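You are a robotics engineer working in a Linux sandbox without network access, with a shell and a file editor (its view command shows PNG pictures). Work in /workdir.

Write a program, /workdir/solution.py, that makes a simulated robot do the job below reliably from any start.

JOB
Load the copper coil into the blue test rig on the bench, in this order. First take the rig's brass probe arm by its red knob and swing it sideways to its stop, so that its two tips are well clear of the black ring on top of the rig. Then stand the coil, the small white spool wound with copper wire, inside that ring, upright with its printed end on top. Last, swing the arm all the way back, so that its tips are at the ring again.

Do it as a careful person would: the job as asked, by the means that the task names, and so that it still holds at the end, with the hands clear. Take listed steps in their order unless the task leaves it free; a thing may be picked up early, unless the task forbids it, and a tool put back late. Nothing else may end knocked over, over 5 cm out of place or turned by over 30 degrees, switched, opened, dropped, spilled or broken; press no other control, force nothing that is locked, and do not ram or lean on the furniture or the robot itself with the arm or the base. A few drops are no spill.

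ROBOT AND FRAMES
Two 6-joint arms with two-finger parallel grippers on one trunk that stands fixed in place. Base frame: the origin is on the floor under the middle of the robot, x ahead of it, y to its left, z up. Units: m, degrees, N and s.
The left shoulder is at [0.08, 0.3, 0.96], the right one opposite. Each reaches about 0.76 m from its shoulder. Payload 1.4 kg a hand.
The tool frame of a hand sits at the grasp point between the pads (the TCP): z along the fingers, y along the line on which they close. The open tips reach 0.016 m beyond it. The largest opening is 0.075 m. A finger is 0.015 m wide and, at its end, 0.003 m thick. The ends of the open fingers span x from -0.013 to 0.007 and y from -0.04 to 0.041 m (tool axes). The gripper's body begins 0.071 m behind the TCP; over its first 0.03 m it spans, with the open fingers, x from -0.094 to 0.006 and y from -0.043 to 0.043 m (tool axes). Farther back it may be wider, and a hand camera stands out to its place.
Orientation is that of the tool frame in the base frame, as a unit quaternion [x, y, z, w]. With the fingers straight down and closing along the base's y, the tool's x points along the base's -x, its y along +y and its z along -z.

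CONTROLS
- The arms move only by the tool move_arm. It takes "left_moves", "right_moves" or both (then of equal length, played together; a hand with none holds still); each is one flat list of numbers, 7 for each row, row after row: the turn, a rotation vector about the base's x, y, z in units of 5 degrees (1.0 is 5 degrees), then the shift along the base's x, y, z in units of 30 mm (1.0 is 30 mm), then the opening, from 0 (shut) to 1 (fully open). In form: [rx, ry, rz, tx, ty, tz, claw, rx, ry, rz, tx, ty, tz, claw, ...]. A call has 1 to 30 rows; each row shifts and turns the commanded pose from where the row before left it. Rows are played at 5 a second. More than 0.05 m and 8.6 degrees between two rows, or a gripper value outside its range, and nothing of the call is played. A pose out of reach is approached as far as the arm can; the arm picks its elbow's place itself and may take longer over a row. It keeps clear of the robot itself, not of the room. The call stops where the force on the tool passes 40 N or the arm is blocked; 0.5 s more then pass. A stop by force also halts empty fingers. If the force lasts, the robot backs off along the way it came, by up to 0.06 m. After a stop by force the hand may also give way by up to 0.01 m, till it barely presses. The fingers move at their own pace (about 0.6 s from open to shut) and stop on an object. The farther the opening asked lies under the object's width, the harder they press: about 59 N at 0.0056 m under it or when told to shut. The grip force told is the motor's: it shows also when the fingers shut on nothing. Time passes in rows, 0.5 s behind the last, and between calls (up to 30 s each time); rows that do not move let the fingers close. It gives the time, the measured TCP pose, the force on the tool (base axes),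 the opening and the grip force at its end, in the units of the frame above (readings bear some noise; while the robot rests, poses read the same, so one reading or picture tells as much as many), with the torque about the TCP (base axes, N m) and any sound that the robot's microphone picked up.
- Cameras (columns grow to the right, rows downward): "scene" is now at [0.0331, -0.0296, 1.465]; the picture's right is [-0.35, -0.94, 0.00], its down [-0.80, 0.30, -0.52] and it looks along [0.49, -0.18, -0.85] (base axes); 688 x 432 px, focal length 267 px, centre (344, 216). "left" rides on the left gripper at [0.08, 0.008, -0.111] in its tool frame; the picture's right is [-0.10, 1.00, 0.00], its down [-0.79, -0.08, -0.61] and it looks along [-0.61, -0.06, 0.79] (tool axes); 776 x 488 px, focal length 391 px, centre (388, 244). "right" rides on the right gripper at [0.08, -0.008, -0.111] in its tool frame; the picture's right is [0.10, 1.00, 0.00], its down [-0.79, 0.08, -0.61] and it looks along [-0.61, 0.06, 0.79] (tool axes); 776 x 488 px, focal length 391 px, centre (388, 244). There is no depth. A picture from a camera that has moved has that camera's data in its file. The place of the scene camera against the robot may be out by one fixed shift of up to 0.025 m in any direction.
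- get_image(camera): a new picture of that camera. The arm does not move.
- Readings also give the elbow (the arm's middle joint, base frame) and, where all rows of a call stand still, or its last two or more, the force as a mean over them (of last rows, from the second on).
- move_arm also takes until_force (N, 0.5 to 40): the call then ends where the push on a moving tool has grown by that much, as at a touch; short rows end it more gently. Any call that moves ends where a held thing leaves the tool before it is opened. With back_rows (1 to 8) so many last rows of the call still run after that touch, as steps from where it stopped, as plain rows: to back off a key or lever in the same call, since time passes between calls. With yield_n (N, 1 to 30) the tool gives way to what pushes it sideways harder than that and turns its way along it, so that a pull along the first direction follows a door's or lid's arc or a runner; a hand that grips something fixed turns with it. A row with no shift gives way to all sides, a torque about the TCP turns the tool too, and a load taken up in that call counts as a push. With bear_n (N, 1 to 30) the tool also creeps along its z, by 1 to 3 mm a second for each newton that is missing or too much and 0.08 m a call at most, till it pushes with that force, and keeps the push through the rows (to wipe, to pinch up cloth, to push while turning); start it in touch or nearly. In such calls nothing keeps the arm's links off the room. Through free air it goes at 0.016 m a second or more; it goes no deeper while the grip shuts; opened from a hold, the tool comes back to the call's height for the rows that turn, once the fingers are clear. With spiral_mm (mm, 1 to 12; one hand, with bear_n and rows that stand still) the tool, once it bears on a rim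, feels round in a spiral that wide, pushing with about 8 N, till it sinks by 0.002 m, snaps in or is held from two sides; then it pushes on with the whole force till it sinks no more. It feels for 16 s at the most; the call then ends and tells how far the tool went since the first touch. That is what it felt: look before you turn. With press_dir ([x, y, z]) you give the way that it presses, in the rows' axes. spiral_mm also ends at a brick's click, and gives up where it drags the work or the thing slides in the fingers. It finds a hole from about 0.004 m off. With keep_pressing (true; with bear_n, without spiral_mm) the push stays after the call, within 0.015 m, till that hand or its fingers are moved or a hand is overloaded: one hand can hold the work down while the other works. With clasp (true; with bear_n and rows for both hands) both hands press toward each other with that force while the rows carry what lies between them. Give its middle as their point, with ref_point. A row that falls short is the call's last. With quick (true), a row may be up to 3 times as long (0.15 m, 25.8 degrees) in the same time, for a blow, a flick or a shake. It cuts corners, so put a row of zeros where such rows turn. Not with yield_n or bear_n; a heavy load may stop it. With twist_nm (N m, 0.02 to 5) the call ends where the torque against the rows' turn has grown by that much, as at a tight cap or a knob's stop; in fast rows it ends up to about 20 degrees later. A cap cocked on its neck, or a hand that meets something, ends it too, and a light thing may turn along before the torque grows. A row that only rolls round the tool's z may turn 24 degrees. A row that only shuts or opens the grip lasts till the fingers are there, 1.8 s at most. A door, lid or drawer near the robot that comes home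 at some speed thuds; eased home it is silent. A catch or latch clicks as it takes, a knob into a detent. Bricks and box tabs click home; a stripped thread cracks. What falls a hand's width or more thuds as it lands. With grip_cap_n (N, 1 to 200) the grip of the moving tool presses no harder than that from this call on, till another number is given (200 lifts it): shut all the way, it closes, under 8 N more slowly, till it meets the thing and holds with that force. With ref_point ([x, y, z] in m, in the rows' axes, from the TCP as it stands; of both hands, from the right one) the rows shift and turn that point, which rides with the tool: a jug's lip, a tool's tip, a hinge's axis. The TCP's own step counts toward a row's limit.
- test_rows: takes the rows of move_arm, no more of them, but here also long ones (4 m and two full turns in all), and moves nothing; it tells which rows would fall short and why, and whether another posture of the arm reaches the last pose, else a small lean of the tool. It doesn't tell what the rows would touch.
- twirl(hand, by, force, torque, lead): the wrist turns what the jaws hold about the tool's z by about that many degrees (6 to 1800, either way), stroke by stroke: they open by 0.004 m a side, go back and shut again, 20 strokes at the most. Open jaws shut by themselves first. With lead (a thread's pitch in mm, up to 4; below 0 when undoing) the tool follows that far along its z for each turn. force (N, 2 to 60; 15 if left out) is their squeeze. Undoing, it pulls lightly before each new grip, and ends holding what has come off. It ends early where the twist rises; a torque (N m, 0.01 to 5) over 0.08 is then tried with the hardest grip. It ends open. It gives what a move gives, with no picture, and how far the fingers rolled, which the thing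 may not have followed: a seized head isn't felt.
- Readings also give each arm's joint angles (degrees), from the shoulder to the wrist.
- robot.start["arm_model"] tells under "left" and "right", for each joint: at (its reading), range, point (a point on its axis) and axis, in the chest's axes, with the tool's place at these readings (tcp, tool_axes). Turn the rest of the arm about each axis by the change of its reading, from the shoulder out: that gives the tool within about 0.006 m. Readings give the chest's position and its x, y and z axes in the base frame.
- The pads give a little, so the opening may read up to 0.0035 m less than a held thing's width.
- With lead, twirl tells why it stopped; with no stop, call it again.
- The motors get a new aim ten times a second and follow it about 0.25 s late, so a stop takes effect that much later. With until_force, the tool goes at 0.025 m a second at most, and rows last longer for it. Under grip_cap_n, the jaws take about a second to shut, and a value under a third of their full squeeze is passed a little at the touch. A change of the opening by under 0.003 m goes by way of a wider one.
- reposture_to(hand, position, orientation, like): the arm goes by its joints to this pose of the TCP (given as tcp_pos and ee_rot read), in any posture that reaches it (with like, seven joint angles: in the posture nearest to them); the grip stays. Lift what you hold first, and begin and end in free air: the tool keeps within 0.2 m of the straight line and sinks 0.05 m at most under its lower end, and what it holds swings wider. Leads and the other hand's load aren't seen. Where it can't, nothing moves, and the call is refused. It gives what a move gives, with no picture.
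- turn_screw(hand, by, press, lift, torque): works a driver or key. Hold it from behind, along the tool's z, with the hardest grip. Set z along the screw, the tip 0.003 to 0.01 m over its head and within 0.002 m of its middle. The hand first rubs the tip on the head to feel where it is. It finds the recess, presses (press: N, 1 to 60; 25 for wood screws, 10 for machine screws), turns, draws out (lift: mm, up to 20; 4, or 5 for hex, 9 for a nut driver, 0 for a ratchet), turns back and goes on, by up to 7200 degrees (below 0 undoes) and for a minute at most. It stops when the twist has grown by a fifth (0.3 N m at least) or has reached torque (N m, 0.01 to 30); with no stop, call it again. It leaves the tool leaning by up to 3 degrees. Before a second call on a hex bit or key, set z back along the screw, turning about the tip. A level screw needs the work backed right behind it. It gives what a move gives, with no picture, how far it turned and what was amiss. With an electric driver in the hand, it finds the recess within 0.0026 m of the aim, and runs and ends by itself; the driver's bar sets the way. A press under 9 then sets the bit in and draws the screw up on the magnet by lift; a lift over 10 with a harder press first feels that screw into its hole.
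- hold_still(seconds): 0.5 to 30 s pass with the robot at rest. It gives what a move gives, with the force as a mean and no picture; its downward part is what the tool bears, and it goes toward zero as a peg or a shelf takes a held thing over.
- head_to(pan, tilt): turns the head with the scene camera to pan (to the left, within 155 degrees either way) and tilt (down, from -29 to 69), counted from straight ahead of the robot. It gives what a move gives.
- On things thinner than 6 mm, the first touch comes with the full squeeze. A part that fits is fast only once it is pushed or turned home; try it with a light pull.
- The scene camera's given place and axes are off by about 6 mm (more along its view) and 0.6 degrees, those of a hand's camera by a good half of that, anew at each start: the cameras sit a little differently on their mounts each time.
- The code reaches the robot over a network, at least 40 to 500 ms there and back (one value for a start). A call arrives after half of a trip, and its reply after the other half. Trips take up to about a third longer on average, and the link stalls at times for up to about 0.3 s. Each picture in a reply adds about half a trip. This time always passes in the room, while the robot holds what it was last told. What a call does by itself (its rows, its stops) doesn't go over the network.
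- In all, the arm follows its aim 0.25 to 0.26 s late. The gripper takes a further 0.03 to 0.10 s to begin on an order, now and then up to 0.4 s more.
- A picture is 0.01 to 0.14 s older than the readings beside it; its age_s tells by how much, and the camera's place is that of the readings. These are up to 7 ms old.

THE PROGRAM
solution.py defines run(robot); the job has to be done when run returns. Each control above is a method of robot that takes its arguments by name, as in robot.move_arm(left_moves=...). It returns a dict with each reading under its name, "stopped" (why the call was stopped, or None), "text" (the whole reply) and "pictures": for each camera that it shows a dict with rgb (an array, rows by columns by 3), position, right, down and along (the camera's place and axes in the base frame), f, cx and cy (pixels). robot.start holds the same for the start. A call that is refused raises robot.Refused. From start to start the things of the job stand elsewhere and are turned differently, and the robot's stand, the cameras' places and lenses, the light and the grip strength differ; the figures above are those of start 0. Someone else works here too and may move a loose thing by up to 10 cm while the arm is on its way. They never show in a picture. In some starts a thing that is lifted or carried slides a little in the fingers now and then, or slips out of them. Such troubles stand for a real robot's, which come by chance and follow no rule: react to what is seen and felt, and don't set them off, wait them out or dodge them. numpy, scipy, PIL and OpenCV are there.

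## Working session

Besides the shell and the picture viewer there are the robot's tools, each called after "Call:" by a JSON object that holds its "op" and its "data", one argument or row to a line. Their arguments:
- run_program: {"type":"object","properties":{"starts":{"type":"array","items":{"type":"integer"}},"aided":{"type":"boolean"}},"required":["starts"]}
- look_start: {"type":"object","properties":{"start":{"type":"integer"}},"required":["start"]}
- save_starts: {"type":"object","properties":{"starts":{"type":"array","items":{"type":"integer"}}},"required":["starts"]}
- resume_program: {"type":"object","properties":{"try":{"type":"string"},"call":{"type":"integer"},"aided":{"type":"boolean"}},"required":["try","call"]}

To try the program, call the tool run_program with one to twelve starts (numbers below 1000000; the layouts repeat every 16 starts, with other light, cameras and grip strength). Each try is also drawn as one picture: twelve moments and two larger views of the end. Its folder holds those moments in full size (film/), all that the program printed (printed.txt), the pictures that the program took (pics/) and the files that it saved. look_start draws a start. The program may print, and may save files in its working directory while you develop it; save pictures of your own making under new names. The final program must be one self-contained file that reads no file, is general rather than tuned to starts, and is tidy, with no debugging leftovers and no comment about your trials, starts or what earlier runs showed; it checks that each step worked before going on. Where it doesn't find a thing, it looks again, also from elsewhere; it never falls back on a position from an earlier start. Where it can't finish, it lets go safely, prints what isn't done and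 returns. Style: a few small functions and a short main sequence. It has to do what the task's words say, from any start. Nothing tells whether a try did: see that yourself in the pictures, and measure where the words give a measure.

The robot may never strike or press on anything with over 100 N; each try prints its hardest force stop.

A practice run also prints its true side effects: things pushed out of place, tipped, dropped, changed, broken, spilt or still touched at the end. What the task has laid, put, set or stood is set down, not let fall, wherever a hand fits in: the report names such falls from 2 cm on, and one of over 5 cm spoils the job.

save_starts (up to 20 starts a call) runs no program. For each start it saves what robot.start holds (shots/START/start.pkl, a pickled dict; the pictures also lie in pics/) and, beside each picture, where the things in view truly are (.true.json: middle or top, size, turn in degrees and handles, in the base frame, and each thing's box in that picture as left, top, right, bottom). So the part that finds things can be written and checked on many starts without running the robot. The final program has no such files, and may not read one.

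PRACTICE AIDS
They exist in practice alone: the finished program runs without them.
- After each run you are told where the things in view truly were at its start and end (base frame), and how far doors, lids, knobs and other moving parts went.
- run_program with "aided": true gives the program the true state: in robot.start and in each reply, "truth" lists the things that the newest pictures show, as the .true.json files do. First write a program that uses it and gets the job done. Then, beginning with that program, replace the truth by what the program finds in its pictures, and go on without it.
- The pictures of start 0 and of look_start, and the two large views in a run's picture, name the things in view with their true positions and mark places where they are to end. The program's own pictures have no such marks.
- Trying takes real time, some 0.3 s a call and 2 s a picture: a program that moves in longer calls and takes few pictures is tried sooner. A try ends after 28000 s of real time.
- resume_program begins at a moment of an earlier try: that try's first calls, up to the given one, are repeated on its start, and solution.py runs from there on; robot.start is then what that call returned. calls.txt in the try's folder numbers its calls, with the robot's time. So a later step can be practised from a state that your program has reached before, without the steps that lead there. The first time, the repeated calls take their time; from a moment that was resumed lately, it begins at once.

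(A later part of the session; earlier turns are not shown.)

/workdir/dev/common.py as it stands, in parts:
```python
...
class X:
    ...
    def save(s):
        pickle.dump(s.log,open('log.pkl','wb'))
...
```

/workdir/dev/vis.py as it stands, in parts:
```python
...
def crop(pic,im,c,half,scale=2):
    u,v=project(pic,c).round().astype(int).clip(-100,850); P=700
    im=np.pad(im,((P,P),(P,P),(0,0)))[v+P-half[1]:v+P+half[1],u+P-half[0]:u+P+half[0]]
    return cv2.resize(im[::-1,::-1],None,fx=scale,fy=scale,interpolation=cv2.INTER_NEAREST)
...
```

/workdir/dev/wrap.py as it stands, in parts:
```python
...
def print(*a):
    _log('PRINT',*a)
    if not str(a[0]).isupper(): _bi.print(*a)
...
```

Call:
{"op": "run_program", "data": {
  "starts": [5,6,10,12,13,14,15,22],
  "aided": true
}}

```text
start 5: the program ran to its end; ended at 117 s after 78 calls; force stops 0; side effects: none; picture: runs/010_start5/film.png
truly, at the start (base frame, m): driver test rig contact arm middle [0.527, -0.2, 0.969], turned to 60.0 degrees (shut 0.0, open 60.0); inductor coil middle [0.372, -0.039, 0.874], turned 32.0 degrees; driver test rig cradle top [0.55, -0.05, 0.935], turned -90.0 degrees; capacitor middle [0.33, 0.305, 0.872], turned -90.0 degrees; component meter power switch middle [0.508, 0.272, 0.895], turned to -25.0 degrees (shut -25.0, open 25.0); capacitor middle [0.33, 0.21, 0.874], turned -90.0 degrees; power resistor middle [0.33, 0.4, 0.867], turned -90.0 degrees; coil winder crank middle [0.34, -0.565, 0.956], turned to 0.0 degrees (shut 0.0, open 360.0); coil winder reset button middle [0.371, -0.485, 0.89], slid to -0.0 (shut 0.0, open 0.004); coil winder chuck middle [0.435, -0.54, 0.995], turned to 0.0 degrees (shut 0.0, open 360.0); sleeved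 lead middle [0.37, 0.559, 0.865], turned -90.0 degrees; woofer middle [0.39, -0.31, 0.895], turned -90.0 degrees; sleeved lead middle [0.33, 0.559, 0.865], turned -90.0 degrees; jack drawer middle [0.454, 0.57, 0.73], slid to 0.0 (shut 0.0, open 0.38); component meter cord middle [0.746, 0.297, 0.869]; coil winder supply spool middle [0.6, -0.54, 0.943], turned to 0.0 degrees (shut 0.0, open 360.0)
truly, at the end (base frame, m): driver test rig contact arm middle [0.527, -0.2, 0.969], turned to 60.0 degrees (shut 0.0, open 60.0); inductor coil middle [0.549, -0.05, 0.949], turned 35.0 degrees; driver test rig cradle top [0.55, -0.05, 0.935], turned -90.0 degrees; coil winder chuck middle [0.435, -0.54, 0.995], turned to 0.0 degrees (shut 0.0, open 360.0); woofer middle [0.39, -0.31, 0.895], turned -90.0 degrees; capacitor middle [0.33, 0.305, 0.872], turned -90.0 degrees; power resistor middle [0.33, 0.4, 0.867], turned -90.0 degrees; coil winder crank middle [0.34, -0.565, 0.956], turned to 0.0 degrees (shut 0.0, open 360.0); coil winder reset button middle [0.371, -0.485, 0.89], slid to -0.0 (shut 0.0, open 0.004); component meter range dial middle [0.51, 0.33, 0.9], turned to 0.0 degrees (shut 0.0, open 120.0); capacitor middle [0.33, 0.21, 0.874], turned -90.0 degrees; component meter power switch middle [0.508, 0.272, 0.895], turned to -25.0 degrees (shut -25.0, open 25.0); sleeved lead middle [0.33, 0.559, 0.865], turned -90.0 degrees; sleeved lead middle [0.37, 0.559, 0.865], turned -90.0 degrees; driver test rig power switch middle [0.418, -0.16, 0.888], turned to -25.0 degrees (shut -25.0, open 25.0); woofer middle [0.59, -0.31, 0.895], turned -90.0 degrees
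truly, parts that move: driver test rig contact arm turns from 0 (shut) to 60 (open) degrees: 60 at the start, -0 to 60 on the way, 60 at the end; component meter power switch turns from -25 (shut) to 25 (open) degrees: -25 at the start, -25 to -25 on the way, -25 at the end; coil winder crank turns from 0 (shut) to 360 (open) degrees: 0 at the start, 0 to 0 on the way, 0 at the end; coil winder reset button slides from 0 (shut) to 4 (open) mm: -0 at the start, -0 to -0 on the way, -0 at the end; coil winder chuck turns from 0 (shut) to 360 (open) degrees: 0 at the start, 0 to 0 on the way, 0 at the end; jack drawer slides from 0 (shut) to 380 (open) mm: 0 at the start, 0 to 0 on the way, 0 at the end; coil winder supply spool turns from 0 (shut) to 360 (open) degrees: 0 at the start, 0 to 0 on the way, 0 at the end; driver test rig power switch turns from -25 (shut) to 25 (open) degrees: -25 at the start, -25 to -25 on the way, -25 at the end

start 6: the program ran to its end; ended at 159 s after 110 calls; force stops 0; side effects: none; picture: runs/010_start6/film.png
truly, at the start (base frame, m): driver test rig contact arm middle [0.527, -0.2, 0.969], turned to 60.0 degrees (shut 0.0, open 60.0); inductor coil middle [0.38, -0.014, 0.874], turned 105.0 degrees; driver test rig cradle top [0.55, -0.05, 0.935], turned -90.0 degrees; capacitor middle [0.33, 0.305, 0.872], turned -90.0 degrees; coil winder crank middle [0.34, -0.565, 0.956], turned to 0.0 degrees (shut 0.0, open 360.0); capacitor middle [0.33, 0.21, 0.874], turned -90.0 degrees; power resistor middle [0.33, 0.4, 0.867], turned -90.0 degrees; coil winder reset button middle [0.371, -0.485, 0.89], slid to -0.0 (shut 0.0, open 0.004); coil winder chuck middle [0.435, -0.54, 0.995], turned to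 0.0 degrees (shut 0.0, open 360.0); component meter range dial middle [0.51, 0.33, 0.9], turned to 0.0 degrees (shut 0.0, open 120.0); component meter power switch middle [0.508, 0.272, 0.895], turned to -25.0 degrees (shut -25.0, open 25.0); woofer middle [0.39, -0.31, 0.895], turned -90.0 degrees; sleeved lead middle [0.33, 0.559, 0.865], turned -90.0 degrees; sleeved lead middle [0.37, 0.559, 0.865], turned -90.0 degrees; driver test rig power switch middle [0.418, -0.16, 0.888], turned to -25.0 degrees (shut -25.0, open 25.0); coil winder supply spool middle [0.6, -0.54, 0.943], turned to 0.0 degrees (shut 0.0, open 360.0)
truly, at the end (base frame, m): driver test rig contact arm middle [0.527, -0.2, 0.969], turned to 60.0 degrees (shut 0.0, open 60.0); inductor coil middle [0.55, -0.051, 0.949], turned 44.0 degrees; driver test rig cradle top [0.55, -0.05, 0.935], turned -90.0 degrees; woofer middle [0.39, -0.31, 0.895], turned -90.0 degrees; capacitor middle [0.33, 0.305, 0.872], turned -90.0 degrees; power resistor middle [0.33, 0.4, 0.867], turned -90.0 degrees; coil winder chuck middle [0.435, -0.54, 0.995], turned to 0.0 degrees (shut 0.0, open 360.0); coil winder crank middle [0.34, -0.565, 0.956], turned to 0.0 degrees (shut 0.0, open 360.0); coil winder reset button middle [0.371, -0.485, 0.89], slid to -0.0 (shut 0.0, open 0.004); capacitor middle [0.33, 0.21, 0.874], turned -90.0 degrees; component meter range dial middle [0.51, 0.33, 0.9], turned to 0.0 degrees (shut 0.0, open 120.0); component meter power switch middle [0.508, 0.272, 0.895], turned to -25.0 degrees (shut -25.0, open 25.0); sleeved lead middle [0.33, 0.559, 0.865], turned -90.0 degrees; sleeved lead middle [0.37, 0.559, 0.865], turned -90.0 degrees; driver test rig power switch middle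 [0.418, -0.16, 0.888], turned to -25.0 degrees (shut -25.0, open 25.0); woofer middle [0.59, -0.31, 0.895], turned -90.0 degrees
truly, parts that move: driver test rig contact arm turns from 0 (shut) to 60 (open) degrees: 60 at the start, -0 to 60 on the way, 60 at the end; coil winder crank turns from 0 (shut) to 360 (open) degrees: 0 at the start, 0 to 0 on the way, 0 at the end; coil winder reset button slides from 0 (shut) to 4 (open) mm: -0 at the start, -0 to -0 on the way, -0 at the end; coil winder chuck turns from 0 (shut) to 360 (open) degrees: 0 at the start, 0 to 0 on the way, 0 at the end; component meter range dial turns from 0 (shut) to 120 (open) degrees: 0 at the start, 0 to 0 on the way, 0 at the end; component meter power switch turns from -25 (shut) to 25 (open) degrees: -25 at the start, -25 to -25 on the way, -25 at the end; driver test rig power switch turns from -25 (shut) to 25 (open) degrees: -25 at the start, -25 to -25 on the way, -25 at the end; coil winder supply spool turns from 0 (shut) to 360 (open) degrees: 0 at the start, 0 to 0 on the way, 0 at the end
Trying again: the right hand was stopped: stopped in row 6 (right hand): the held thing left the tool; the commanded pose is now the measured one.
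Trying again: the right hand was stopped: stopped in row 6 (right hand): the held thing left the tool; the commanded pose is now the measured one.

start 10: the program ran to its end; ended at 130 s after 80 calls; force stops 0; side effects: none; picture: runs/010_start10/film.png
truly, at the start (base frame, m): driver test rig contact arm middle [0.577, -0.05, 0.969], turned to 60.0 degrees (shut 0.0, open 60.0); inductor coil middle [0.37, 0.14, 0.874], turned 165.0 degrees; driver test rig cradle top [0.6, 0.1, 0.935], turned -90.0 degrees; capacitor middle [0.38, 0.36, 0.874], turned -90.0 degrees; coil winder crank middle [0.39, -0.415, 0.956], turned to 0.0 degrees (shut 0.0, open 360.0); capacitor middle [0.38, 0.455, 0.872], turned -90.0 degrees; woofer middle [0.44, -0.16, 0.895], turned -90.0 degrees; coil winder chuck middle [0.485, -0.39, 0.995], turned to 0.0 degrees (shut 0.0, open 360.0); power resistor middle [0.38, 0.55, 0.867], turned -90.0 degrees; driver test rig sweep button middle [0.471, 0.03, 0.893], slid to -0.0 (shut 0.0, open 0.004); driver test rig power switch middle [0.468, -0.01, 0.888], turned to -25.0 degrees (shut -25.0, open 25.0); hand tool drawer middle [0.504, 0.08, 0.73], slid to 0.0 (shut 0.0, open 0.38); coil winder supply spool middle [0.65, -0.39, 0.943], turned to 0.0 degrees (shut 0.0, open 360.0); crossover drawer middle [0.504, -0.56, 0.73], slid to 0.0 (shut 0.0, open 0.38); woofer middle [0.64, -0.16, 0.895], turned -90.0 degrees; empty bobbin middle [0.66, -0.53, 0.874], turned 0.0 degrees
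truly, at the end (base frame, m): driver test rig contact arm middle [0.577, -0.05, 0.969], turned to 60.0 degrees (shut 0.0, open 60.0); inductor coil middle [0.598, 0.099, 0.949], turned 145.0 degrees; driver test rig cradle top [0.6, 0.1, 0.935], turned -90.0 degrees; coil winder crank middle [0.39, -0.415, 0.956], turned to 0.0 degrees (shut 0.0, open 360.0); coil winder chuck middle [0.485, -0.39, 0.995], turned to 0.0 degrees (shut 0.0, open 360.0); coil winder reset button middle [0.421, -0.335, 0.89], slid to -0.0 (shut 0.0, open 0.004); capacitor middle [0.38, 0.36, 0.874], turned -90.0 degrees; capacitor middle [0.38, 0.455, 0.872], turned -90.0 degrees; woofer middle [0.44, -0.16, 0.895], turned -90.0 degrees; power resistor middle [0.38, 0.55, 0.867], turned -90.0 degrees; component meter power switch middle [0.558, 0.422, 0.895], turned to -25.0 degrees (shut -25.0, open 25.0); component meter range dial middle [0.56, 0.48, 0.9], turned to 0.0 degrees (shut 0.0, open 120.0); coil winder supply spool middle [0.65, -0.39, 0.943], turned to 0.0 degrees (shut 0.0, open 360.0); empty bobbin middle [0.58, -0.53, 0.874], turned 0.0 degrees; driver test rig sweep button middle [0.471, 0.03, 0.893], slid to -0.0 (shut 0.0, open 0.004); woofer middle [0.64, -0.16, 0.895], turned -90.0 degrees
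truly, parts that move: driver test rig contact arm turns from 0 (shut) to 60 (open) degrees: 60 at the start, -0 to 60 on the way, 60 at the end; coil winder crank turns from 0 (shut) to 360 (open) degrees: 0 at the start, 0 to 0 on the way, 0 at the end; coil winder chuck turns from 0 (shut) to 360 (open) degrees: 0 at the start, 0 to 0 on the way, 0 at the end; driver test rig sweep button slides from 0 (shut) to 4 (open) mm: -0 at the start, -0 to -0 on the way, -0 at the end; driver test rig power switch turns from -25 (shut) to 25 (open) degrees: -25 at the start, -25 to -25 on the way, -25 at the end; hand tool drawer slides from 0 (shut) to 380 (open) mm: 0 at the start, 0 to 0 on the way, 0 at the end; coil winder supply spool turns from 0 (shut) to 360 (open) degrees: 0 at the start, 0 to 0 on the way, 0 at the end; crossover drawer slides from 0 (shut) to 380 (open) mm: 0 at the start, 0 to 0 on the way, 0 at the end

start 12: the program ran to its end; ended at 100 s after 74 calls; force stops 0; side effects: none; picture: runs/010_start12/film.png
truly, at the start (base frame, m): driver test rig contact arm middle [0.527, -0.1, 0.969], turned to 60.0 degrees (shut 0.0, open 60.0); inductor coil middle [0.373, 0.217, 0.874], turned -65.0 degrees; driver test rig cradle top [0.55, 0.05, 0.935], turned -90.0 degrees; coil winder crank middle [0.34, -0.465, 0.956], turned to 0.0 degrees (shut 0.0, open 360.0); capacitor middle [0.33, 0.31, 0.874], turned -90.0 degrees; capacitor middle [0.33, 0.405, 0.872], turned -90.0 degrees; coil winder chuck middle [0.435, -0.44, 0.995], turned to 0.0 degrees (shut 0.0, open 360.0); coil winder reset button middle [0.371, -0.385, 0.89], slid to -0.0 (shut 0.0, open 0.004); component meter power switch middle [0.508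, 0.372, 0.895], turned to -25.0 degrees (shut -25.0, open 25.0); power resistor middle [0.33, 0.5, 0.867], turned -90.0 degrees; woofer middle [0.39, -0.21, 0.895], turned -90.0 degrees; empty bobbin middle [0.53, -0.58, 0.874], turned 0.0 degrees; driver test rig sweep button middle [0.421, -0.02, 0.893], slid to -0.0 (shut 0.0, open 0.004); coil winder supply spool middle [0.6, -0.44, 0.943], turned to 0.0 degrees (shut 0.0, open 360.0); sleeved lead middle [0.33, 0.659, 0.865], turned -90.0 degrees; crossover drawer middle [0.454, -0.61, 0.73], slid to 0.0 (shut 0.0, open 0.38)
truly, at the end (base frame, m): driver test rig contact arm middle [0.527, -0.1, 0.969], turned to 60.0 degrees (shut 0.0, open 60.0); inductor coil middle [0.552, 0.048, 0.949], turned -74.0 degrees; driver test rig cradle top [0.55, 0.05, 0.935], turned -90.0 degrees; coil winder chuck middle [0.435, -0.44, 0.995], turned to 0.0 degrees (shut 0.0, open 360.0); coil winder crank middle [0.34, -0.465, 0.956], turned to 0.0 degrees (shut 0.0, open 360.0); coil winder reset button middle [0.371, -0.385, 0.89], slid to -0.0 (shut 0.0, open 0.004); capacitor middle [0.33, 0.31, 0.874], turned -90.0 degrees; capacitor middle [0.33, 0.405, 0.872], turned -90.0 degrees; woofer middle [0.39, -0.21, 0.895], turned -90.0 degrees; component meter power switch middle [0.508, 0.372, 0.895], turned to -25.0 degrees (shut -25.0, open 25.0); power resistor middle [0.33, 0.5, 0.867], turned -90.0 degrees; component meter range dial middle [0.51, 0.43, 0.9], turned to 0.0 degrees (shut 0.0, open 120.0); coil winder supply spool middle [0.6, -0.44, 0.943], turned to 0.0 degrees (shut 0.0, open 360.0); woofer middle [0.59, -0.21, 0.895], turned -90.0 degrees; sleeved lead middle [0.33, 0.659, 0.865], turned -90.0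 degrees; driver test rig power switch middle [0.418, -0.06, 0.888], turned to -25.0 degrees (shut -25.0, open 25.0)
truly, parts that move: driver test rig contact arm turns from 0 (shut) to 60 (open) degrees: 60 at the start, -0 to 60 on the way, 60 at the end; coil winder crank turns from 0 (shut) to 360 (open) degrees: 0 at the start, 0 to 0 on the way, 0 at the end; coil winder chuck turns from 0 (shut) to 360 (open) degrees: 0 at the start, 0 to 0 on the way, 0 at the end; coil winder reset button slides from 0 (shut) to 4 (open) mm: -0 at the start, -0 to -0 on the way, -0 at the end; component meter power switch turns from -25 (shut) to 25 (open) degrees: -25 at the start, -25 to -25 on the way, -25 at the end; driver test rig sweep button slides from 0 (shut) to 4 (open) mm: -0 at the start, -0 to -0 on the way, -0 at the end; coil winder supply spool turns from 0 (shut) to 360 (open) degrees: 0 at the start, 0 to 0 on the way, 0 at the end; crossover drawer slides from 0 (shut) to 380 (open) mm: 0 at the start, 0 to 0 on the way, 0 at the end

start 13: the program ran to its end; ended at 269 s after 198 calls; force stops 0; side effects: none; picture: runs/010_start13/film.png
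truly, at the start (base frame, m): driver test rig contact arm middle [0.577, -0.15, 0.969], turned to 60.0 degrees (shut 0.0, open 60.0); inductor coil middle [0.42, -0.055, 0.874], turned 111.0 degrees; driver test rig cradle top [0.6, 0.0, 0.935], turned -90.0 degrees; capacitor middle [0.38, 0.26, 0.874], turned -90.0 degrees; capacitor middle [0.38, 0.355, 0.872], turned -90.0 degrees; power resistor middle [0.38, 0.45, 0.867], turned -90.0 degrees; coil winder crank middle [0.39, -0.515, 0.956], turned to 0.0 degrees (shut 0.0, open 360.0); woofer middle [0.44, -0.26, 0.895], turned -90.0 degrees; coil winder chuck middle [0.485, -0.49, 0.995], turned to 0.0 degrees (shut 0.0, open 360.0); component meter power switch middle [0.558, 0.322, 0.895], turned to -25.0 degrees (shut -25.0, open 25.0); component meter range dial middle [0.56, 0.38, 0.9], turned to 0.0 degrees (shut 0.0, open 120.0); driver test rig power switch middle [0.468, -0.11, 0.888], turned to -25.0 degrees (shut -25.0, open 25.0); driver test rig sweep button middle [0.471, -0.07, 0.893], slid to -0.0 (shut 0.0, open 0.004); woofer middle [0.64, -0.26, 0.895], turned -90.0 degrees; coil winder supply spool middle [0.65, -0.49, 0.943], turned to 0.0 degrees (shut 0.0, open 360.0); crossover drawer middle [0.504, -0.66, 0.73], slid to 0.0 (shut 0.0, open 0.38)
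truly, at the end (base frame, m): driver test rig contact arm middle [0.554, -0.115, 0.969], turned to 5.7 degrees (shut 0.0, open 60.0); inductor coil middle [0.599, 0.002, 0.949], turned 108.0 degrees; driver test rig cradle top [0.6, 0.0, 0.935], turned -90.0 degrees; coil winder crank middle [0.39, -0.515, 0.956], turned to 0.0 degrees (shut 0.0, open 360.0); coil winder chuck middle [0.485, -0.49, 0.995], turned to 0.0 degrees (shut 0.0, open 360.0); capacitor middle [0.38, 0.355, 0.872], turned -90.0 degrees; coil winder reset button middle [0.421, -0.435, 0.89], slid to -0.0 (shut 0.0, open 0.004); woofer middle [0.44, -0.26, 0.895], turned -90.0 degrees; capacitor middle [0.38, 0.26, 0.874], turned -90.0 degrees; power resistor middle [0.38, 0.45, 0.867], turned -90.0 degrees; component meter range dial middle [0.56, 0.38, 0.9], turned to 0.0 degrees (shut 0.0, open 120.0); component meter power switch middle [0.558, 0.322, 0.895], turned to -25.0 degrees (shut -25.0, open 25.0); sleeved lead middle [0.38, 0.609, 0.865], turned -90.0 degrees; driver test rig power switch middle [0.468, -0.11, 0.888], turned to -25.0 degrees (shut -25.0, open 25.0); sleeved lead middle [0.42, 0.609, 0.865], turned -90.0 degrees; coil winder supply spool middle [0.65, -0.49, 0.943], turned to 0.0 degrees (shut 0.0, open 360.0)
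truly, parts that move: driver test rig contact arm turns from 0 (shut) to 60 (open) degrees: 60 at the start, -0 to 60 on the way, 5.7 at the end; coil winder crank turns from 0 (shut) to 360 (open) degrees: 0 at the start, 0 to 0 on the way, 0 at the end; coil winder chuck turns from 0 (shut) to 360 (open) degrees: 0 at the start, 0 to 0 on the way, 0 at the end; component meter power switch turns from -25 (shut) to 25 (open) degrees: -25 at the start, -25 to -25 on the way, -25 at the end; component meter range dial turns from 0 (shut) to 120 (open) degrees: 0 at the start, 0 to 0 on the way, 0 at the end; driver test rig power switch turns from -25 (shut) to 25 (open) degrees: -25 at the start, -25 to -25 on the way, -25 at the end; driver test rig sweep button slides from 0 (shut) to 4 (open) mm: -0 at the start, -0 to -0 on the way, -0 at the end; coil winder supply spool turns from 0 (shut) to 360 (open) degrees: 0 at the start, 0 to 0 on the way, 0 at the end
Trying again: the probe arm is not at its stop.
Trying again: the right hand does not get to its place.
Trying again: the probe arm is not at its stop.
Trying again: the right hand does not get to its place.
Trying again: the right hand does not get to its place.
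Trying again: the right hand does not get to its place.
Trying again: the probe arm is not at its stop.
Trying again: the right hand was stopped: stopped in row 12 (right hand): the held thing left the tool; the commanded pose is now the measured one.
Trying again: the right hand does not get to its place.
Gave up: the right hand does not get to its place. Not done: swing the probe arm back.

start 14: the program ran to its end; ended at 110 s after 74 calls; force stops 0; side effects: none; picture: runs/010_start14/film.png
truly, at the start (base frame, m): driver test rig contact arm middle [0.527, -0.2, 0.969], turned to 60.0 degrees (shut 0.0, open 60.0); inductor coil middle [0.355, -0.11, 0.874], turned 129.0 degrees; driver test rig cradle top [0.55, -0.05, 0.935], turned -90.0 degrees; capacitor middle [0.33, 0.305, 0.872], turned -90.0 degrees; coil winder crank middle [0.34, -0.565, 0.956], turned to 0.0 degrees (shut 0.0, open 360.0); capacitor middle [0.33, 0.21, 0.874], turned -90.0 degrees; power resistor middle [0.33, 0.4, 0.867], turned -90.0 degrees; coil winder reset button middle [0.371, -0.485, 0.89], slid to -0.0 (shut 0.0, open 0.004); coil winder chuck middle [0.435, -0.54, 0.995], turned to 0.0 degrees (shut 0.0, open 360.0); component meter range dial middle [0.51, 0.33, 0.9], turned to 0.0 degrees (shut 0.0, open 120.0); component meter power switch middle [0.508, 0.272, 0.895], turned to -25.0 degrees (shut -25.0, open 25.0); woofer middle [0.39, -0.31, 0.895], turned -90.0 degrees; sleeved lead middle [0.33, 0.559, 0.865], turned -90.0 degrees; sleeved lead middle [0.37, 0.559, 0.865], turned -90.0 degrees; coil winder supply spool middle [0.6, -0.54, 0.943], turned to 0.0 degrees (shut 0.0, open 360.0); driver test rig power switch middle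 [0.418, -0.16, 0.888], turned to -25.0 degrees (shut -25.0, open 25.0)
truly, at the end (base frame, m): driver test rig contact arm middle [0.527, -0.2, 0.969], turned to 60.0 degrees (shut 0.0, open 60.0); inductor coil middle [0.55, -0.05, 0.949], turned 172.0 degrees; driver test rig cradle top [0.55, -0.05, 0.935], turned -90.0 degrees; woofer middle [0.39, -0.31, 0.895], turned -90.0 degrees; coil winder chuck middle [0.435, -0.54, 0.995], turned to 0.0 degrees (shut 0.0, open 360.0); capacitor middle [0.33, 0.305, 0.872], turned -90.0 degrees; power resistor middle [0.33, 0.4, 0.867], turned -90.0 degrees; coil winder crank middle [0.34, -0.565, 0.956], turned to 0.0 degrees (shut 0.0, open 360.0); coil winder reset button middle [0.371, -0.485, 0.89], slid to -0.0 (shut 0.0, open 0.004); capacitor middle [0.33, 0.21, 0.874], turned -90.0 degrees; component meter range dial middle [0.51, 0.33, 0.9], turned to 0.0 degrees (shut 0.0, open 120.0); component meter power switch middle [0.508, 0.272, 0.895], turned to -25.0 degrees (shut -25.0, open 25.0); sleeved lead middle [0.33, 0.559, 0.865], turned -90.0 degrees; sleeved lead middle [0.37, 0.559, 0.865], turned -90.0 degrees; driver test rig power switch middle [0.418, -0.16, 0.888], turned to -25.0 degrees (shut -25.0, open 25.0); woofer middle [0.59, -0.31, 0.895], turned -90.0 degrees
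truly, parts that move: driver test rig contact arm turns from 0 (shut) to 60 (open) degrees: 60 at the start, -0 to 60 on the way, 60 at the end; coil winder crank turns from 0 (shut) to 360 (open) degrees: 0 at the start, 0 to 0 on the way, 0 at the end; coil winder reset button slides from 0 (shut) to 4 (open) mm: -0 at the start, -0 to -0 on the way, -0 at the end; coil winder chuck turns from 0 (shut) to 360 (open) degrees: 0 at the start, 0 to 0 on the way, 0 at the end; component meter range dial turns from 0 (shut) to 120 (open) degrees: 0 at the start, 0 to 0 on the way, 0 at the end; component meter power switch turns from -25 (shut) to 25 (open) degrees: -25 at the start, -25 to -25 on the way, -25 at the end; coil winder supply spool turns from 0 (shut) to 360 (open) degrees: 0 at the start, 0 to 0 on the way, 0 at the end; driver test rig power switch turns from -25 (shut) to 25 (open) degrees: -25 at the start, -25 to -25 on the way, -25 at the end

start 15: the program ran to its end; ended at 129 s after 93 calls; force stops 0; side effects: none; picture: runs/010_start15/film.png
truly, at the start (base frame, m): driver test rig contact arm middle [0.577, -0.15, 0.969], turned to 60.0 degrees (shut 0.0, open 60.0); inductor coil middle [0.365, -0.024, 0.874], turned 133.0 degrees; driver test rig cradle top [0.6, 0.0, 0.935], turned -90.0 degrees; capacitor middle [0.38, 0.26, 0.874], turned -90.0 degrees; capacitor middle [0.38, 0.355, 0.872], turned -90.0 degrees; power resistor middle [0.38, 0.45, 0.867], turned -90.0 degrees; coil winder crank middle [0.39, -0.515, 0.956], turned to 0.0 degrees (shut 0.0, open 360.0); woofer middle [0.44, -0.26, 0.895], turned -90.0 degrees; coil winder chuck middle [0.485, -0.49, 0.995], turned to 0.0 degrees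 (shut 0.0, open 360.0); component meter power switch middle [0.558, 0.322, 0.895], turned to -25.0 degrees (shut -25.0, open 25.0); driver test rig power switch middle [0.468, -0.11, 0.888], turned to -25.0 degrees (shut -25.0, open 25.0); sleeved lead middle [0.38, 0.609, 0.865], turned -90.0 degrees; driver test rig sweep button middle [0.471, -0.07, 0.893], slid to -0.0 (shut 0.0, open 0.004); woofer middle [0.64, -0.26, 0.895], turned -90.0 degrees; coil winder supply spool middle [0.65, -0.49, 0.943], turned to 0.0 degrees (shut 0.0, open 360.0); crossover drawer middle [0.504, -0.66, 0.73], slid to 0.0 (shut 0.0, open 0.38)
truly, at the end (base frame, m): driver test rig contact arm middle [0.577, -0.15, 0.969], turned to 60.0 degrees (shut 0.0, open 60.0); inductor coil middle [0.602, -0.001, 0.949], turned 121.0 degrees; driver test rig cradle top [0.6, 0.0, 0.935], turned -90.0 degrees; coil winder crank middle [0.39, -0.515, 0.956], turned to 0.0 degrees (shut 0.0, open 360.0); coil winder chuck middle [0.485, -0.49, 0.995], turned to 0.0 degrees (shut 0.0, open 360.0); capacitor middle [0.38, 0.355, 0.872], turned -90.0 degrees; coil winder reset button middle [0.421, -0.435, 0.89], slid to -0.0 (shut 0.0, open 0.004); woofer middle [0.44, -0.26, 0.895], turned -90.0 degrees; power resistor middle [0.38, 0.45, 0.867], turned -90.0 degrees; capacitor middle [0.38, 0.26, 0.874], turned -90.0 degrees; component meter range dial middle [0.56, 0.38, 0.9], turned to 0.0 degrees (shut 0.0, open 120.0); component meter power switch middle [0.558, 0.322, 0.895], turned to -25.0 degrees (shut -25.0, open 25.0); sleeved lead middle [0.38, 0.609, 0.865], turned -90.0 degrees; driver test rig power switch middle [0.468, -0.11, 0.888], turned to -25.0 degrees (shut -25.0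, open 25.0); sleeved lead middle [0.42, 0.609, 0.865], turned -90.0 degrees; coil winder supply spool middle [0.65, -0.49, 0.943], turned to 0.0 degrees (shut 0.0, open 360.0)
truly, parts that move: driver test rig contact arm turns from 0 (shut) to 60 (open) degrees: 60 at the start, -0 to 60 on the way, 60 at the end; coil winder crank turns from 0 (shut) to 360 (open) degrees: 0 at the start, 0 to 0 on the way, 0 at the end; coil winder chuck turns from 0 (shut) to 360 (open) degrees: 0 at the start, 0 to 0 on the way, 0 at the end; component meter power switch turns from -25 (shut) to 25 (open) degrees: -25 at the start, -25 to -25 on the way, -25 at the end; driver test rig power switch turns from -25 (shut) to 25 (open) degrees: -25 at the start, -25 to -25 on the way, -25 at the end; driver test rig sweep button slides from 0 (shut) to 4 (open) mm: -0 at the start, -0 to -0 on the way, -0 at the end; coil winder supply spool turns from 0 (shut) to 360 (open) degrees: 0 at the start, 0 to 0 on the way, 0 at the end; crossover drawer slides from 0 (shut) to 380 (open) mm: 0 at the start, 0 to 0 on the way, 0 at the end
Trying again: the coil has moved.

start 22: the program ran to its end; ended at 107 s after 72 calls; force stops 0; side effects: none; picture: runs/010_start22/film.png
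truly, at the start (base frame, m): driver test rig contact arm middle [0.527, -0.2, 0.969], turned to 60.0 degrees (shut 0.0, open 60.0); inductor coil middle [0.38, -0.014, 0.874], turned 105.0 degrees; driver test rig cradle top [0.55, -0.05, 0.935], turned -90.0 degrees; capacitor middle [0.33, 0.305, 0.872], turned -90.0 degrees; coil winder crank middle [0.34, -0.565, 0.956], turned to 0.0 degrees (shut 0.0, open 360.0); capacitor middle [0.33, 0.21, 0.874], turned -90.0 degrees; power resistor middle [0.33, 0.4, 0.867], turned -90.0 degrees; coil winder reset button middle [0.371, -0.485, 0.89], slid to -0.0 (shut 0.0, open 0.004); coil winder chuck middle [0.435, -0.54, 0.995], turned to 0.0 degrees (shut 0.0, open 360.0); component meter range dial middle [0.51, 0.33, 0.9], turned to 0.0 degrees (shut 0.0, open 120.0); component meter power switch middle [0.508, 0.272, 0.895], turned to -25.0 degrees (shut -25.0, open 25.0); woofer middle [0.39, -0.31, 0.895], turned -90.0 degrees; sleeved lead middle [0.33, 0.559, 0.865], turned -90.0 degrees; sleeved lead middle [0.37, 0.559, 0.865], turned -90.0 degrees; driver test rig power switch middle [0.418, -0.16, 0.888], turned to -25.0 degrees (shut -25.0, open 25.0); coil winder supply spool middle [0.6, -0.54, 0.943], turned to 0.0 degrees (shut 0.0, open 360.0)
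truly, at the end (base frame, m): driver test rig contact arm middle [0.527, -0.2, 0.969], turned to 60.0 degrees (shut 0.0, open 60.0); inductor coil middle [0.55, -0.051, 0.949], turned 142.0 degrees; driver test rig cradle top [0.55, -0.05, 0.935], turned -90.0 degrees; woofer middle [0.39, -0.31, 0.895], turned -90.0 degrees; capacitor middle [0.33, 0.305, 0.872], turned -90.0 degrees; power resistor middle [0.33, 0.4, 0.867], turned -90.0 degrees; coil winder chuck middle [0.435, -0.54, 0.995], turned to 0.0 degrees (shut 0.0, open 360.0); coil winder crank middle [0.34, -0.565, 0.956], turned to 0.0 degrees (shut 0.0, open 360.0); coil winder reset button middle [0.371, -0.485, 0.89], slid to -0.0 (shut 0.0, open 0.004); capacitor middle [0.33, 0.21, 0.874], turned -90.0 degrees; component meter range dial middle [0.51, 0.33, 0.9], turned to 0.0 degrees (shut 0.0, open 120.0); component meter power switch middle [0.508, 0.272, 0.895], turned to -25.0 degrees (shut -25.0, open 25.0); sleeved lead middle [0.33, 0.559, 0.865], turned -90.0 degrees; sleeved lead middle [0.37, 0.559, 0.865], turned -90.0 degrees; driver test rig power switch middle [0.418, -0.16, 0.888], turned to -25.0 degrees (shut -25.0, open 25.0); woofer middle [0.59, -0.31, 0.895], turned -90.0 degrees
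truly, parts that move: driver test rig contact arm turns from 0 (shut) to 60 (open) degrees: 60 at the start, 0 to 60 on the way, 60 at the end; coil winder crank turns from 0 (shut) to 360 (open) degrees: 0 at the start, 0 to 0 on the way, 0 at the end; coil winder reset button slides from 0 (shut) to 4 (open) mm: -0 at the start, -0 to -0 on the way, -0 at the end; coil winder chuck turns from 0 (shut) to 360 (open) degrees: 0 at the start, 0 to 0 on the way, 0 at the end; component meter range dial turns from 0 (shut) to 120 (open) degrees: 0 at the start, 0 to 0 on the way, 0 at the end; component meter power switch turns from -25 (shut) to 25 (open) degrees: -25 at the start, -25 to -25 on the way, -25 at the end; driver test rig power switch turns from -25 (shut) to 25 (open) degrees: -25 at the start, -25 to -25 on the way, -25 at the end; coil winder supply spool turns from 0 (shut) to 360 (open) degrees: 0 at the start, 0 to 0 on the way, 0 at the end
```

```bash
cd /workdir; cut -c1-190 runs/010_start13/dev.txt | sed 's/| \[[^]]*\] t[0-9]* y[-0-9.]*//' | grep -v 'PEAK ring\|COST\|INK' | awk 'NR>=6 && NR<=30 || NR>=62 && NR<=135'
```

```text
   FIT fingers #1 at=[328, -361, 1119] d=[-2, -2, -5] tilt=[0, 0] score=0.49  a60
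   PEAK knob at=[562, -190, 978] score=0.99 second=0.00  a60
   ARMYAW 58.6
   PEAK knob at=[562, -190, 978] score=0.99 second=0.00  a60
   ARMYAW 58.8
11 t=13.7 r n=10 p=[540, -231, 1043] yaw=58 lean=46 F=[-11, 1, -6] w=0.075  a60
   FIT knob #2 at=[554, -190, 964] d=[-8, 0, -14] tilt=[0, 0] score=0.79  a60
13 t=15.1 r n=2 p=[550, -195, 1009] yaw=59 lean=46 F=[-8, 0, -2] w=0.075  a60
14 t=15.9 r n=1 p=[549, -196, 1001] yaw=59 lean=45 F=[5, 0, 3] w=0.075  a60
   FIT knob #3 at=[553, -190, 967] d=[0, 0, 3] tilt=[0, 0] score=0.71  a60
16 t=17.8 r n=3 p=[554, -191, 967] yaw=59 lean=45 F=[6, -2, 1] w=0.075  a60
   FIT knob #4 at=[555, -187, 967] d=[1, 4, 0] tilt=[0, 0] score=0.74  a60
18 t=22.8 r n=2 p=[553, -191, 966] yaw=59 lean=45 F=[-1, -2, 0] w=0.02  a60
19 t=27.5 r n=21 p=[505, -109, 970] yaw=-1 lean=46 F=[-8, -6, 1] w=0.02  a-0
20 t=28.9 r n=4 p=[505, -108, 970] yaw=-3 lean=45 F=[-5, -8, 1] w=0.02  a-0
21 t=30.9 r n=2 p=[506, -110, 971] yaw=-3 lean=46 F=[-1, -1, 0] w=0.0748  a-0 right hand out of reach, approached as far as the arm can: row 1 (row 1: the arm can'
22 t=32.1 r n=3 p=[496, -91, 1017] yaw=-3 lean=45 F=[-2, -3, -3] w=0.0748  a-0
23 t=32.9 r n=1 p=[497, -104, 1033] yaw=-3 lean=46 F=[6, 5, 3] w=0.0748  a-0
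24 t=35.7 r n=11 p=[323, -363, 1118] yaw=-1 lean=49 F=[1, 2, -2] w=0.0748  a-0
   PEAK knob at=[498, -100, 978] score=0.98 second=0.00  a-0
   ARMYAW -0.1
   PEAK coil at=[416, -44, 888] score=0.93 second=0.08  a-0
29 t=42.3 l n=15 p=[389, -41, 1025] yaw=-0 lean=31 F=[-6, 10, -5] w=0.075  a-0
30 t=43.2 l n=2 p=[385, -47, 986] yaw=-0 lean=25 F=[-3, 3, -2] w=0.075  a-0
   FIT coil #5 at=[426, -53, 877] d=[10, -9, 3] tilt=[1, -2] score=0.50  a-0
   PEAK knob at=[498, -100, 978] score=0.98 second=0.00  a-0
   ARMYAW 92.6
63 t=86.5 r n=16 p=[488, -156, 1051] yaw=86 lean=46 F=[-6, 0, -2] w=0.0748  a-0 right hand out of reach, approached as far as the arm can: row 16 (row 16: joint 4 at
64 t=87.2 r n=2 p=[489, -154, 1049] yaw=87 lean=46 F=[-3, 0, 0] w=0.0748  a-0 right hand out of reach, approached as far as the arm can: row 1 (row 1: joint 4 at its
65 t=88.0 r n=1 p=[490, -152, 1047] yaw=88 lean=46 F=[-5, -1, -4] w=0.0748  a-0 right hand out of reach, approached as far as the arm can: row 1 (row 1: joint 4 at i
66 t=88.7 r n=1 p=[490, -150, 1046] yaw=88 lean=46 F=[-12, 0, -6] w=0.0748  a-0 right hand out of reach, approached as far as the arm can: row 1 (row 1: joint 4 at i
   FIT knob #15 at=[498, -101, 960] d=[0, -1, -18] tilt=[0, 0] score=0.79  a-0
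68 t=90.3 r n=3 p=[498, -108, 1004] yaw=93 lean=46 F=[1, -1, 2] w=0.0748  a-0
   FIT knob #16 at=[499, -102, 967] d=[0, -1, 7] tilt=[0, 0] score=0.69  a-0
70 t=92.1 r n=4 p=[501, -99, 966] yaw=93 lean=45 F=[-4, 0, 0] w=0.0748  a-0
71 t=92.8 r n=1 p=[501, -100, 966] yaw=93 lean=45 F=[8, 1, 4] w=0.0748  a0
72 t=93.7 r n=1 p=[500, -100, 965] yaw=93 lean=45 F=[-2, 0, -1] w=0.0748  a0
73 t=94.5 r n=1 p=[498, -101, 966] yaw=92 lean=45 F=[1, 0, -1] w=0.0748  a1
   FIT knob #17 at=[500, -104, 970] d=[1, -2, 3] tilt=[0, 0] score=0.67  a1
75 t=95.7 r n=1 p=[494, -104, 972] yaw=92 lean=45 F=[-5, 0, -2] w=0.0748  a2
76 t=96.5 r n=1 p=[498, -105, 969] yaw=92 lean=44 F=[-6, 0, -1] w=0.0748  a2
   FIT knob #18 at=[501, -105, 969] d=[1, -2, -1] tilt=[0, 0] score=0.68  a2
78 t=101.8 r n=2 p=[500, -106, 967] yaw=92 lean=44 F=[5, 0, 2] w=0.0198  a4
79 t=104.8 r n=12 p=[506, -101, 973] yaw=55 lean=51 F=[27, 4, -7] w=0.0282  a2
80 t=106.2 r n=4 p=[506, -108, 974] yaw=55 lean=50 F=[10, 2, -8] w=0.0282  a5
81 t=107.5 r n=2 p=[480, -100, 974] yaw=58 lean=47 F=[5, 0, -2] w=0.075  a0
82 t=108.5 r n=2 p=[452, -111, 1020] yaw=58 lean=44 F=[0, -1, -3] w=0.075  a-0
83 t=109.2 r n=1 p=[465, -108, 1031] yaw=58 lean=47 F=[-8, -1, -4] w=0.075  a-0
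84 t=111.8 r n=10 p=[338, -359, 1119] yaw=0 lean=50 F=[2, 2, -3] w=0.075  a-0
   PEAK knob at=[502, -106, 978] score=0.98 second=0.00  a-0
   ARMYAW 92.3
PRINT Trying again: the probe arm is not at its stop.
   PEAK knob at=[502, -106, 978] score=0.98 second=0.00  a-0
   ARMYAW 92.4
89 t=118.4 r n=16 p=[489, -164, 1051] yaw=86 lean=45 F=[2, -1, 2] w=0.075  a-0 right hand out of reach, approached as far as the arm can: row 16 (row 16: joint 4 at 
90 t=119.2 r n=2 p=[489, -160, 1049] yaw=87 lean=46 F=[-3, 0, -2] w=0.075  a-0 right hand out of reach, approached as far as the arm can: row 1 (row 1: joint 4 at it
91 t=120.1 r n=2 p=[477, -174, 1052] yaw=81 lean=47 F=[9, 1, 4] w=0.075  a-0
92 t=121.1 r n=2 p=[477, -174, 1052] yaw=81 lean=47 F=[5, 0, 2] w=0.075  a-0
93 t=124.4 r n=14 p=[330, -361, 1118] yaw=0 lean=49 F=[1, 1, -2] w=0.075  a-0
PRINT Trying again: the right hand does not get to its place.
   PEAK knob at=[502, -106, 978] score=0.98 second=0.00  a-0
   ARMYAW 92.4
96 t=129.6 r n=16 p=[492, -162, 1052] yaw=85 lean=46 F=[-8, 0, -4] w=0.075  a-0 right hand out of reach, approached as far as the arm can: row 16 (row 16: joint 4 at
97 t=130.5 r n=2 p=[493, -160, 1050] yaw=86 lean=45 F=[4, -2, 2] w=0.075  a-0 right hand out of reach, approached as far as the arm can: row 1 (row 1: joint 4 at its
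98 t=131.2 r n=2 p=[493, -158, 1048] yaw=86 lean=46 F=[1, -1, 1] w=0.075  a-0 right hand out of reach, approached as far as the arm can: row 1 (row 1: joint 4 at its
99 t=132.0 r n=2 p=[494, -156, 1047] yaw=87 lean=46 F=[4, 0, 4] w=0.075  a-0 right hand out of reach, approached as far as the arm can: row 1 (row 1: joint 4 at its 
   FIT knob #19 at=[498, -100, 962] d=[-4, 6, -16] tilt=[0, 0] score=0.79  a-0
101 t=133.6 r n=3 p=[499, -110, 1000] yaw=93 lean=45 F=[-3, 0, 1] w=0.075  a-0
   FIT knob #20 at=[499, -102, 968] d=[0, -2, 6] tilt=[0, 0] score=0.68  a-0
103 t=135.1 r n=3 p=[502, -100, 967] yaw=93 lean=46 F=[1, -1, 2] w=0.075  a0
104 t=135.9 r n=1 p=[501, -100, 966] yaw=93 lean=45 F=[8, 1, 4] w=0.075  a0
105 t=136.6 r n=1 p=[500, -101, 967] yaw=92 lean=45 F=[8, 0, 2] w=0.075  a0
   FIT knob #21 at=[500, -102, 970] d=[1, 0, 2] tilt=[0, 0] score=0.64  a0
107 t=141.9 r n=2 p=[499, -103, 966] yaw=92 lean=44 F=[1, 0, 0] w=0.0198  a5
108 t=144.8 r n=12 p=[505, -102, 974] yaw=54 lean=51 F=[28, 4, -7] w=0.0282  a2
109 t=146.7 r n=4 p=[505, -106, 976] yaw=54 lean=50 F=[14, 2, -9] w=0.0282  a4
110 t=148.0 r n=2 p=[479, -101, 973] yaw=57 lean=47 F=[7, 0, -1] w=0.075  a-0
111 t=149.0 r n=2 p=[445, -106, 1020] yaw=58 lean=44 F=[-2, 0, -4] w=0.075  a-0
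112 t=149.9 r n=2 p=[464, -105, 1033] yaw=57 lean=47 F=[-6, -2, -3] w=0.075  a-0
113 t=152.7 r n=11 p=[338, -362, 1117] yaw=-0 lean=50 F=[2, 0, 0] w=0.075  a-0
   PEAK knob at=[500, -104, 978] score=0.98 second=0.00  a-0
   ARMYAW 92.7
PRINT Trying again: the probe arm is not at its stop.
   PEAK knob at=[500, -104, 978] score=0.98 second=0.00  a-0
   ARMYAW 92.9
118 t=159.1 r n=16 p=[485, -163, 1054] yaw=85 lean=46 F=[4, 0, 2] w=0.075  a-0 right hand out of reach, approached as far as the arm can: row 15 (row 15: joint 4 at 
119 t=159.8 r n=2 p=[486, -160, 1052] yaw=86 lean=46 F=[-2, 1, 0] w=0.075  a-0 right hand out of reach, approached as far as the arm can: row 1 (row 1: joint 4 at it
120 t=160.8 r n=2 p=[471, -175, 1057] yaw=80 lean=47 F=[8, 0, 4] w=0.075  a-0
121 t=161.8 r n=2 p=[471, -175, 1056] yaw=80 lean=47 F=[5, 0, 3] w=0.075  a-0
122 t=165.1 r n=14 p=[331, -362, 1121] yaw=0 lean=50 F=[2, 1, -1] w=0.075  a-0
PRINT Trying again: the right hand does not get to its place.
   PEAK knob at=[500, -104, 978] score=0.98 second=0.00  a-0
   ARMYAW 92.7
125 t=170.3 r n=16 p=[486, -160, 1050] yaw=86 lean=45 F=[-5, 0, -3] w=0.075  a-0 right hand out of reach, approached as far as the arm can: row 16 (row 16: joint 4 a
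126 t=171.1 r n=2 p=[487, -159, 1049] yaw=87 lean=45 F=[-11, -1, -5] w=0.075  a-0 right hand out of reach, approached as far as the arm can: row 1 (row 1: joint 4 at
127 t=172.1 r n=2 p=[474, -169, 1052] yaw=81 lean=46 F=[8, 0, 4] w=0.075  a-0
128 t=173.0 r n=2 p=[474, -169, 1052] yaw=81 lean=46 F=[5, 0, 3] w=0.075  a-0
129 t=176.5 r n=14 p=[331, -362, 1121] yaw=0 lean=50 F=[1, -2, 0] w=0.075  a-0
PRINT Trying again: the right hand does not get to its place.
```

```bash
cd /workdir; python3 dev/ov.py pics/o1.png 10.13:knob; python3 -c "
from PIL import Image
im=Image.open('/workdir/pics/o1.png'); print(im.size); im.crop((0,0,1600,1200)).save('/workdir/pics/o1.png')"
```

```text
(1600, 1500)
```

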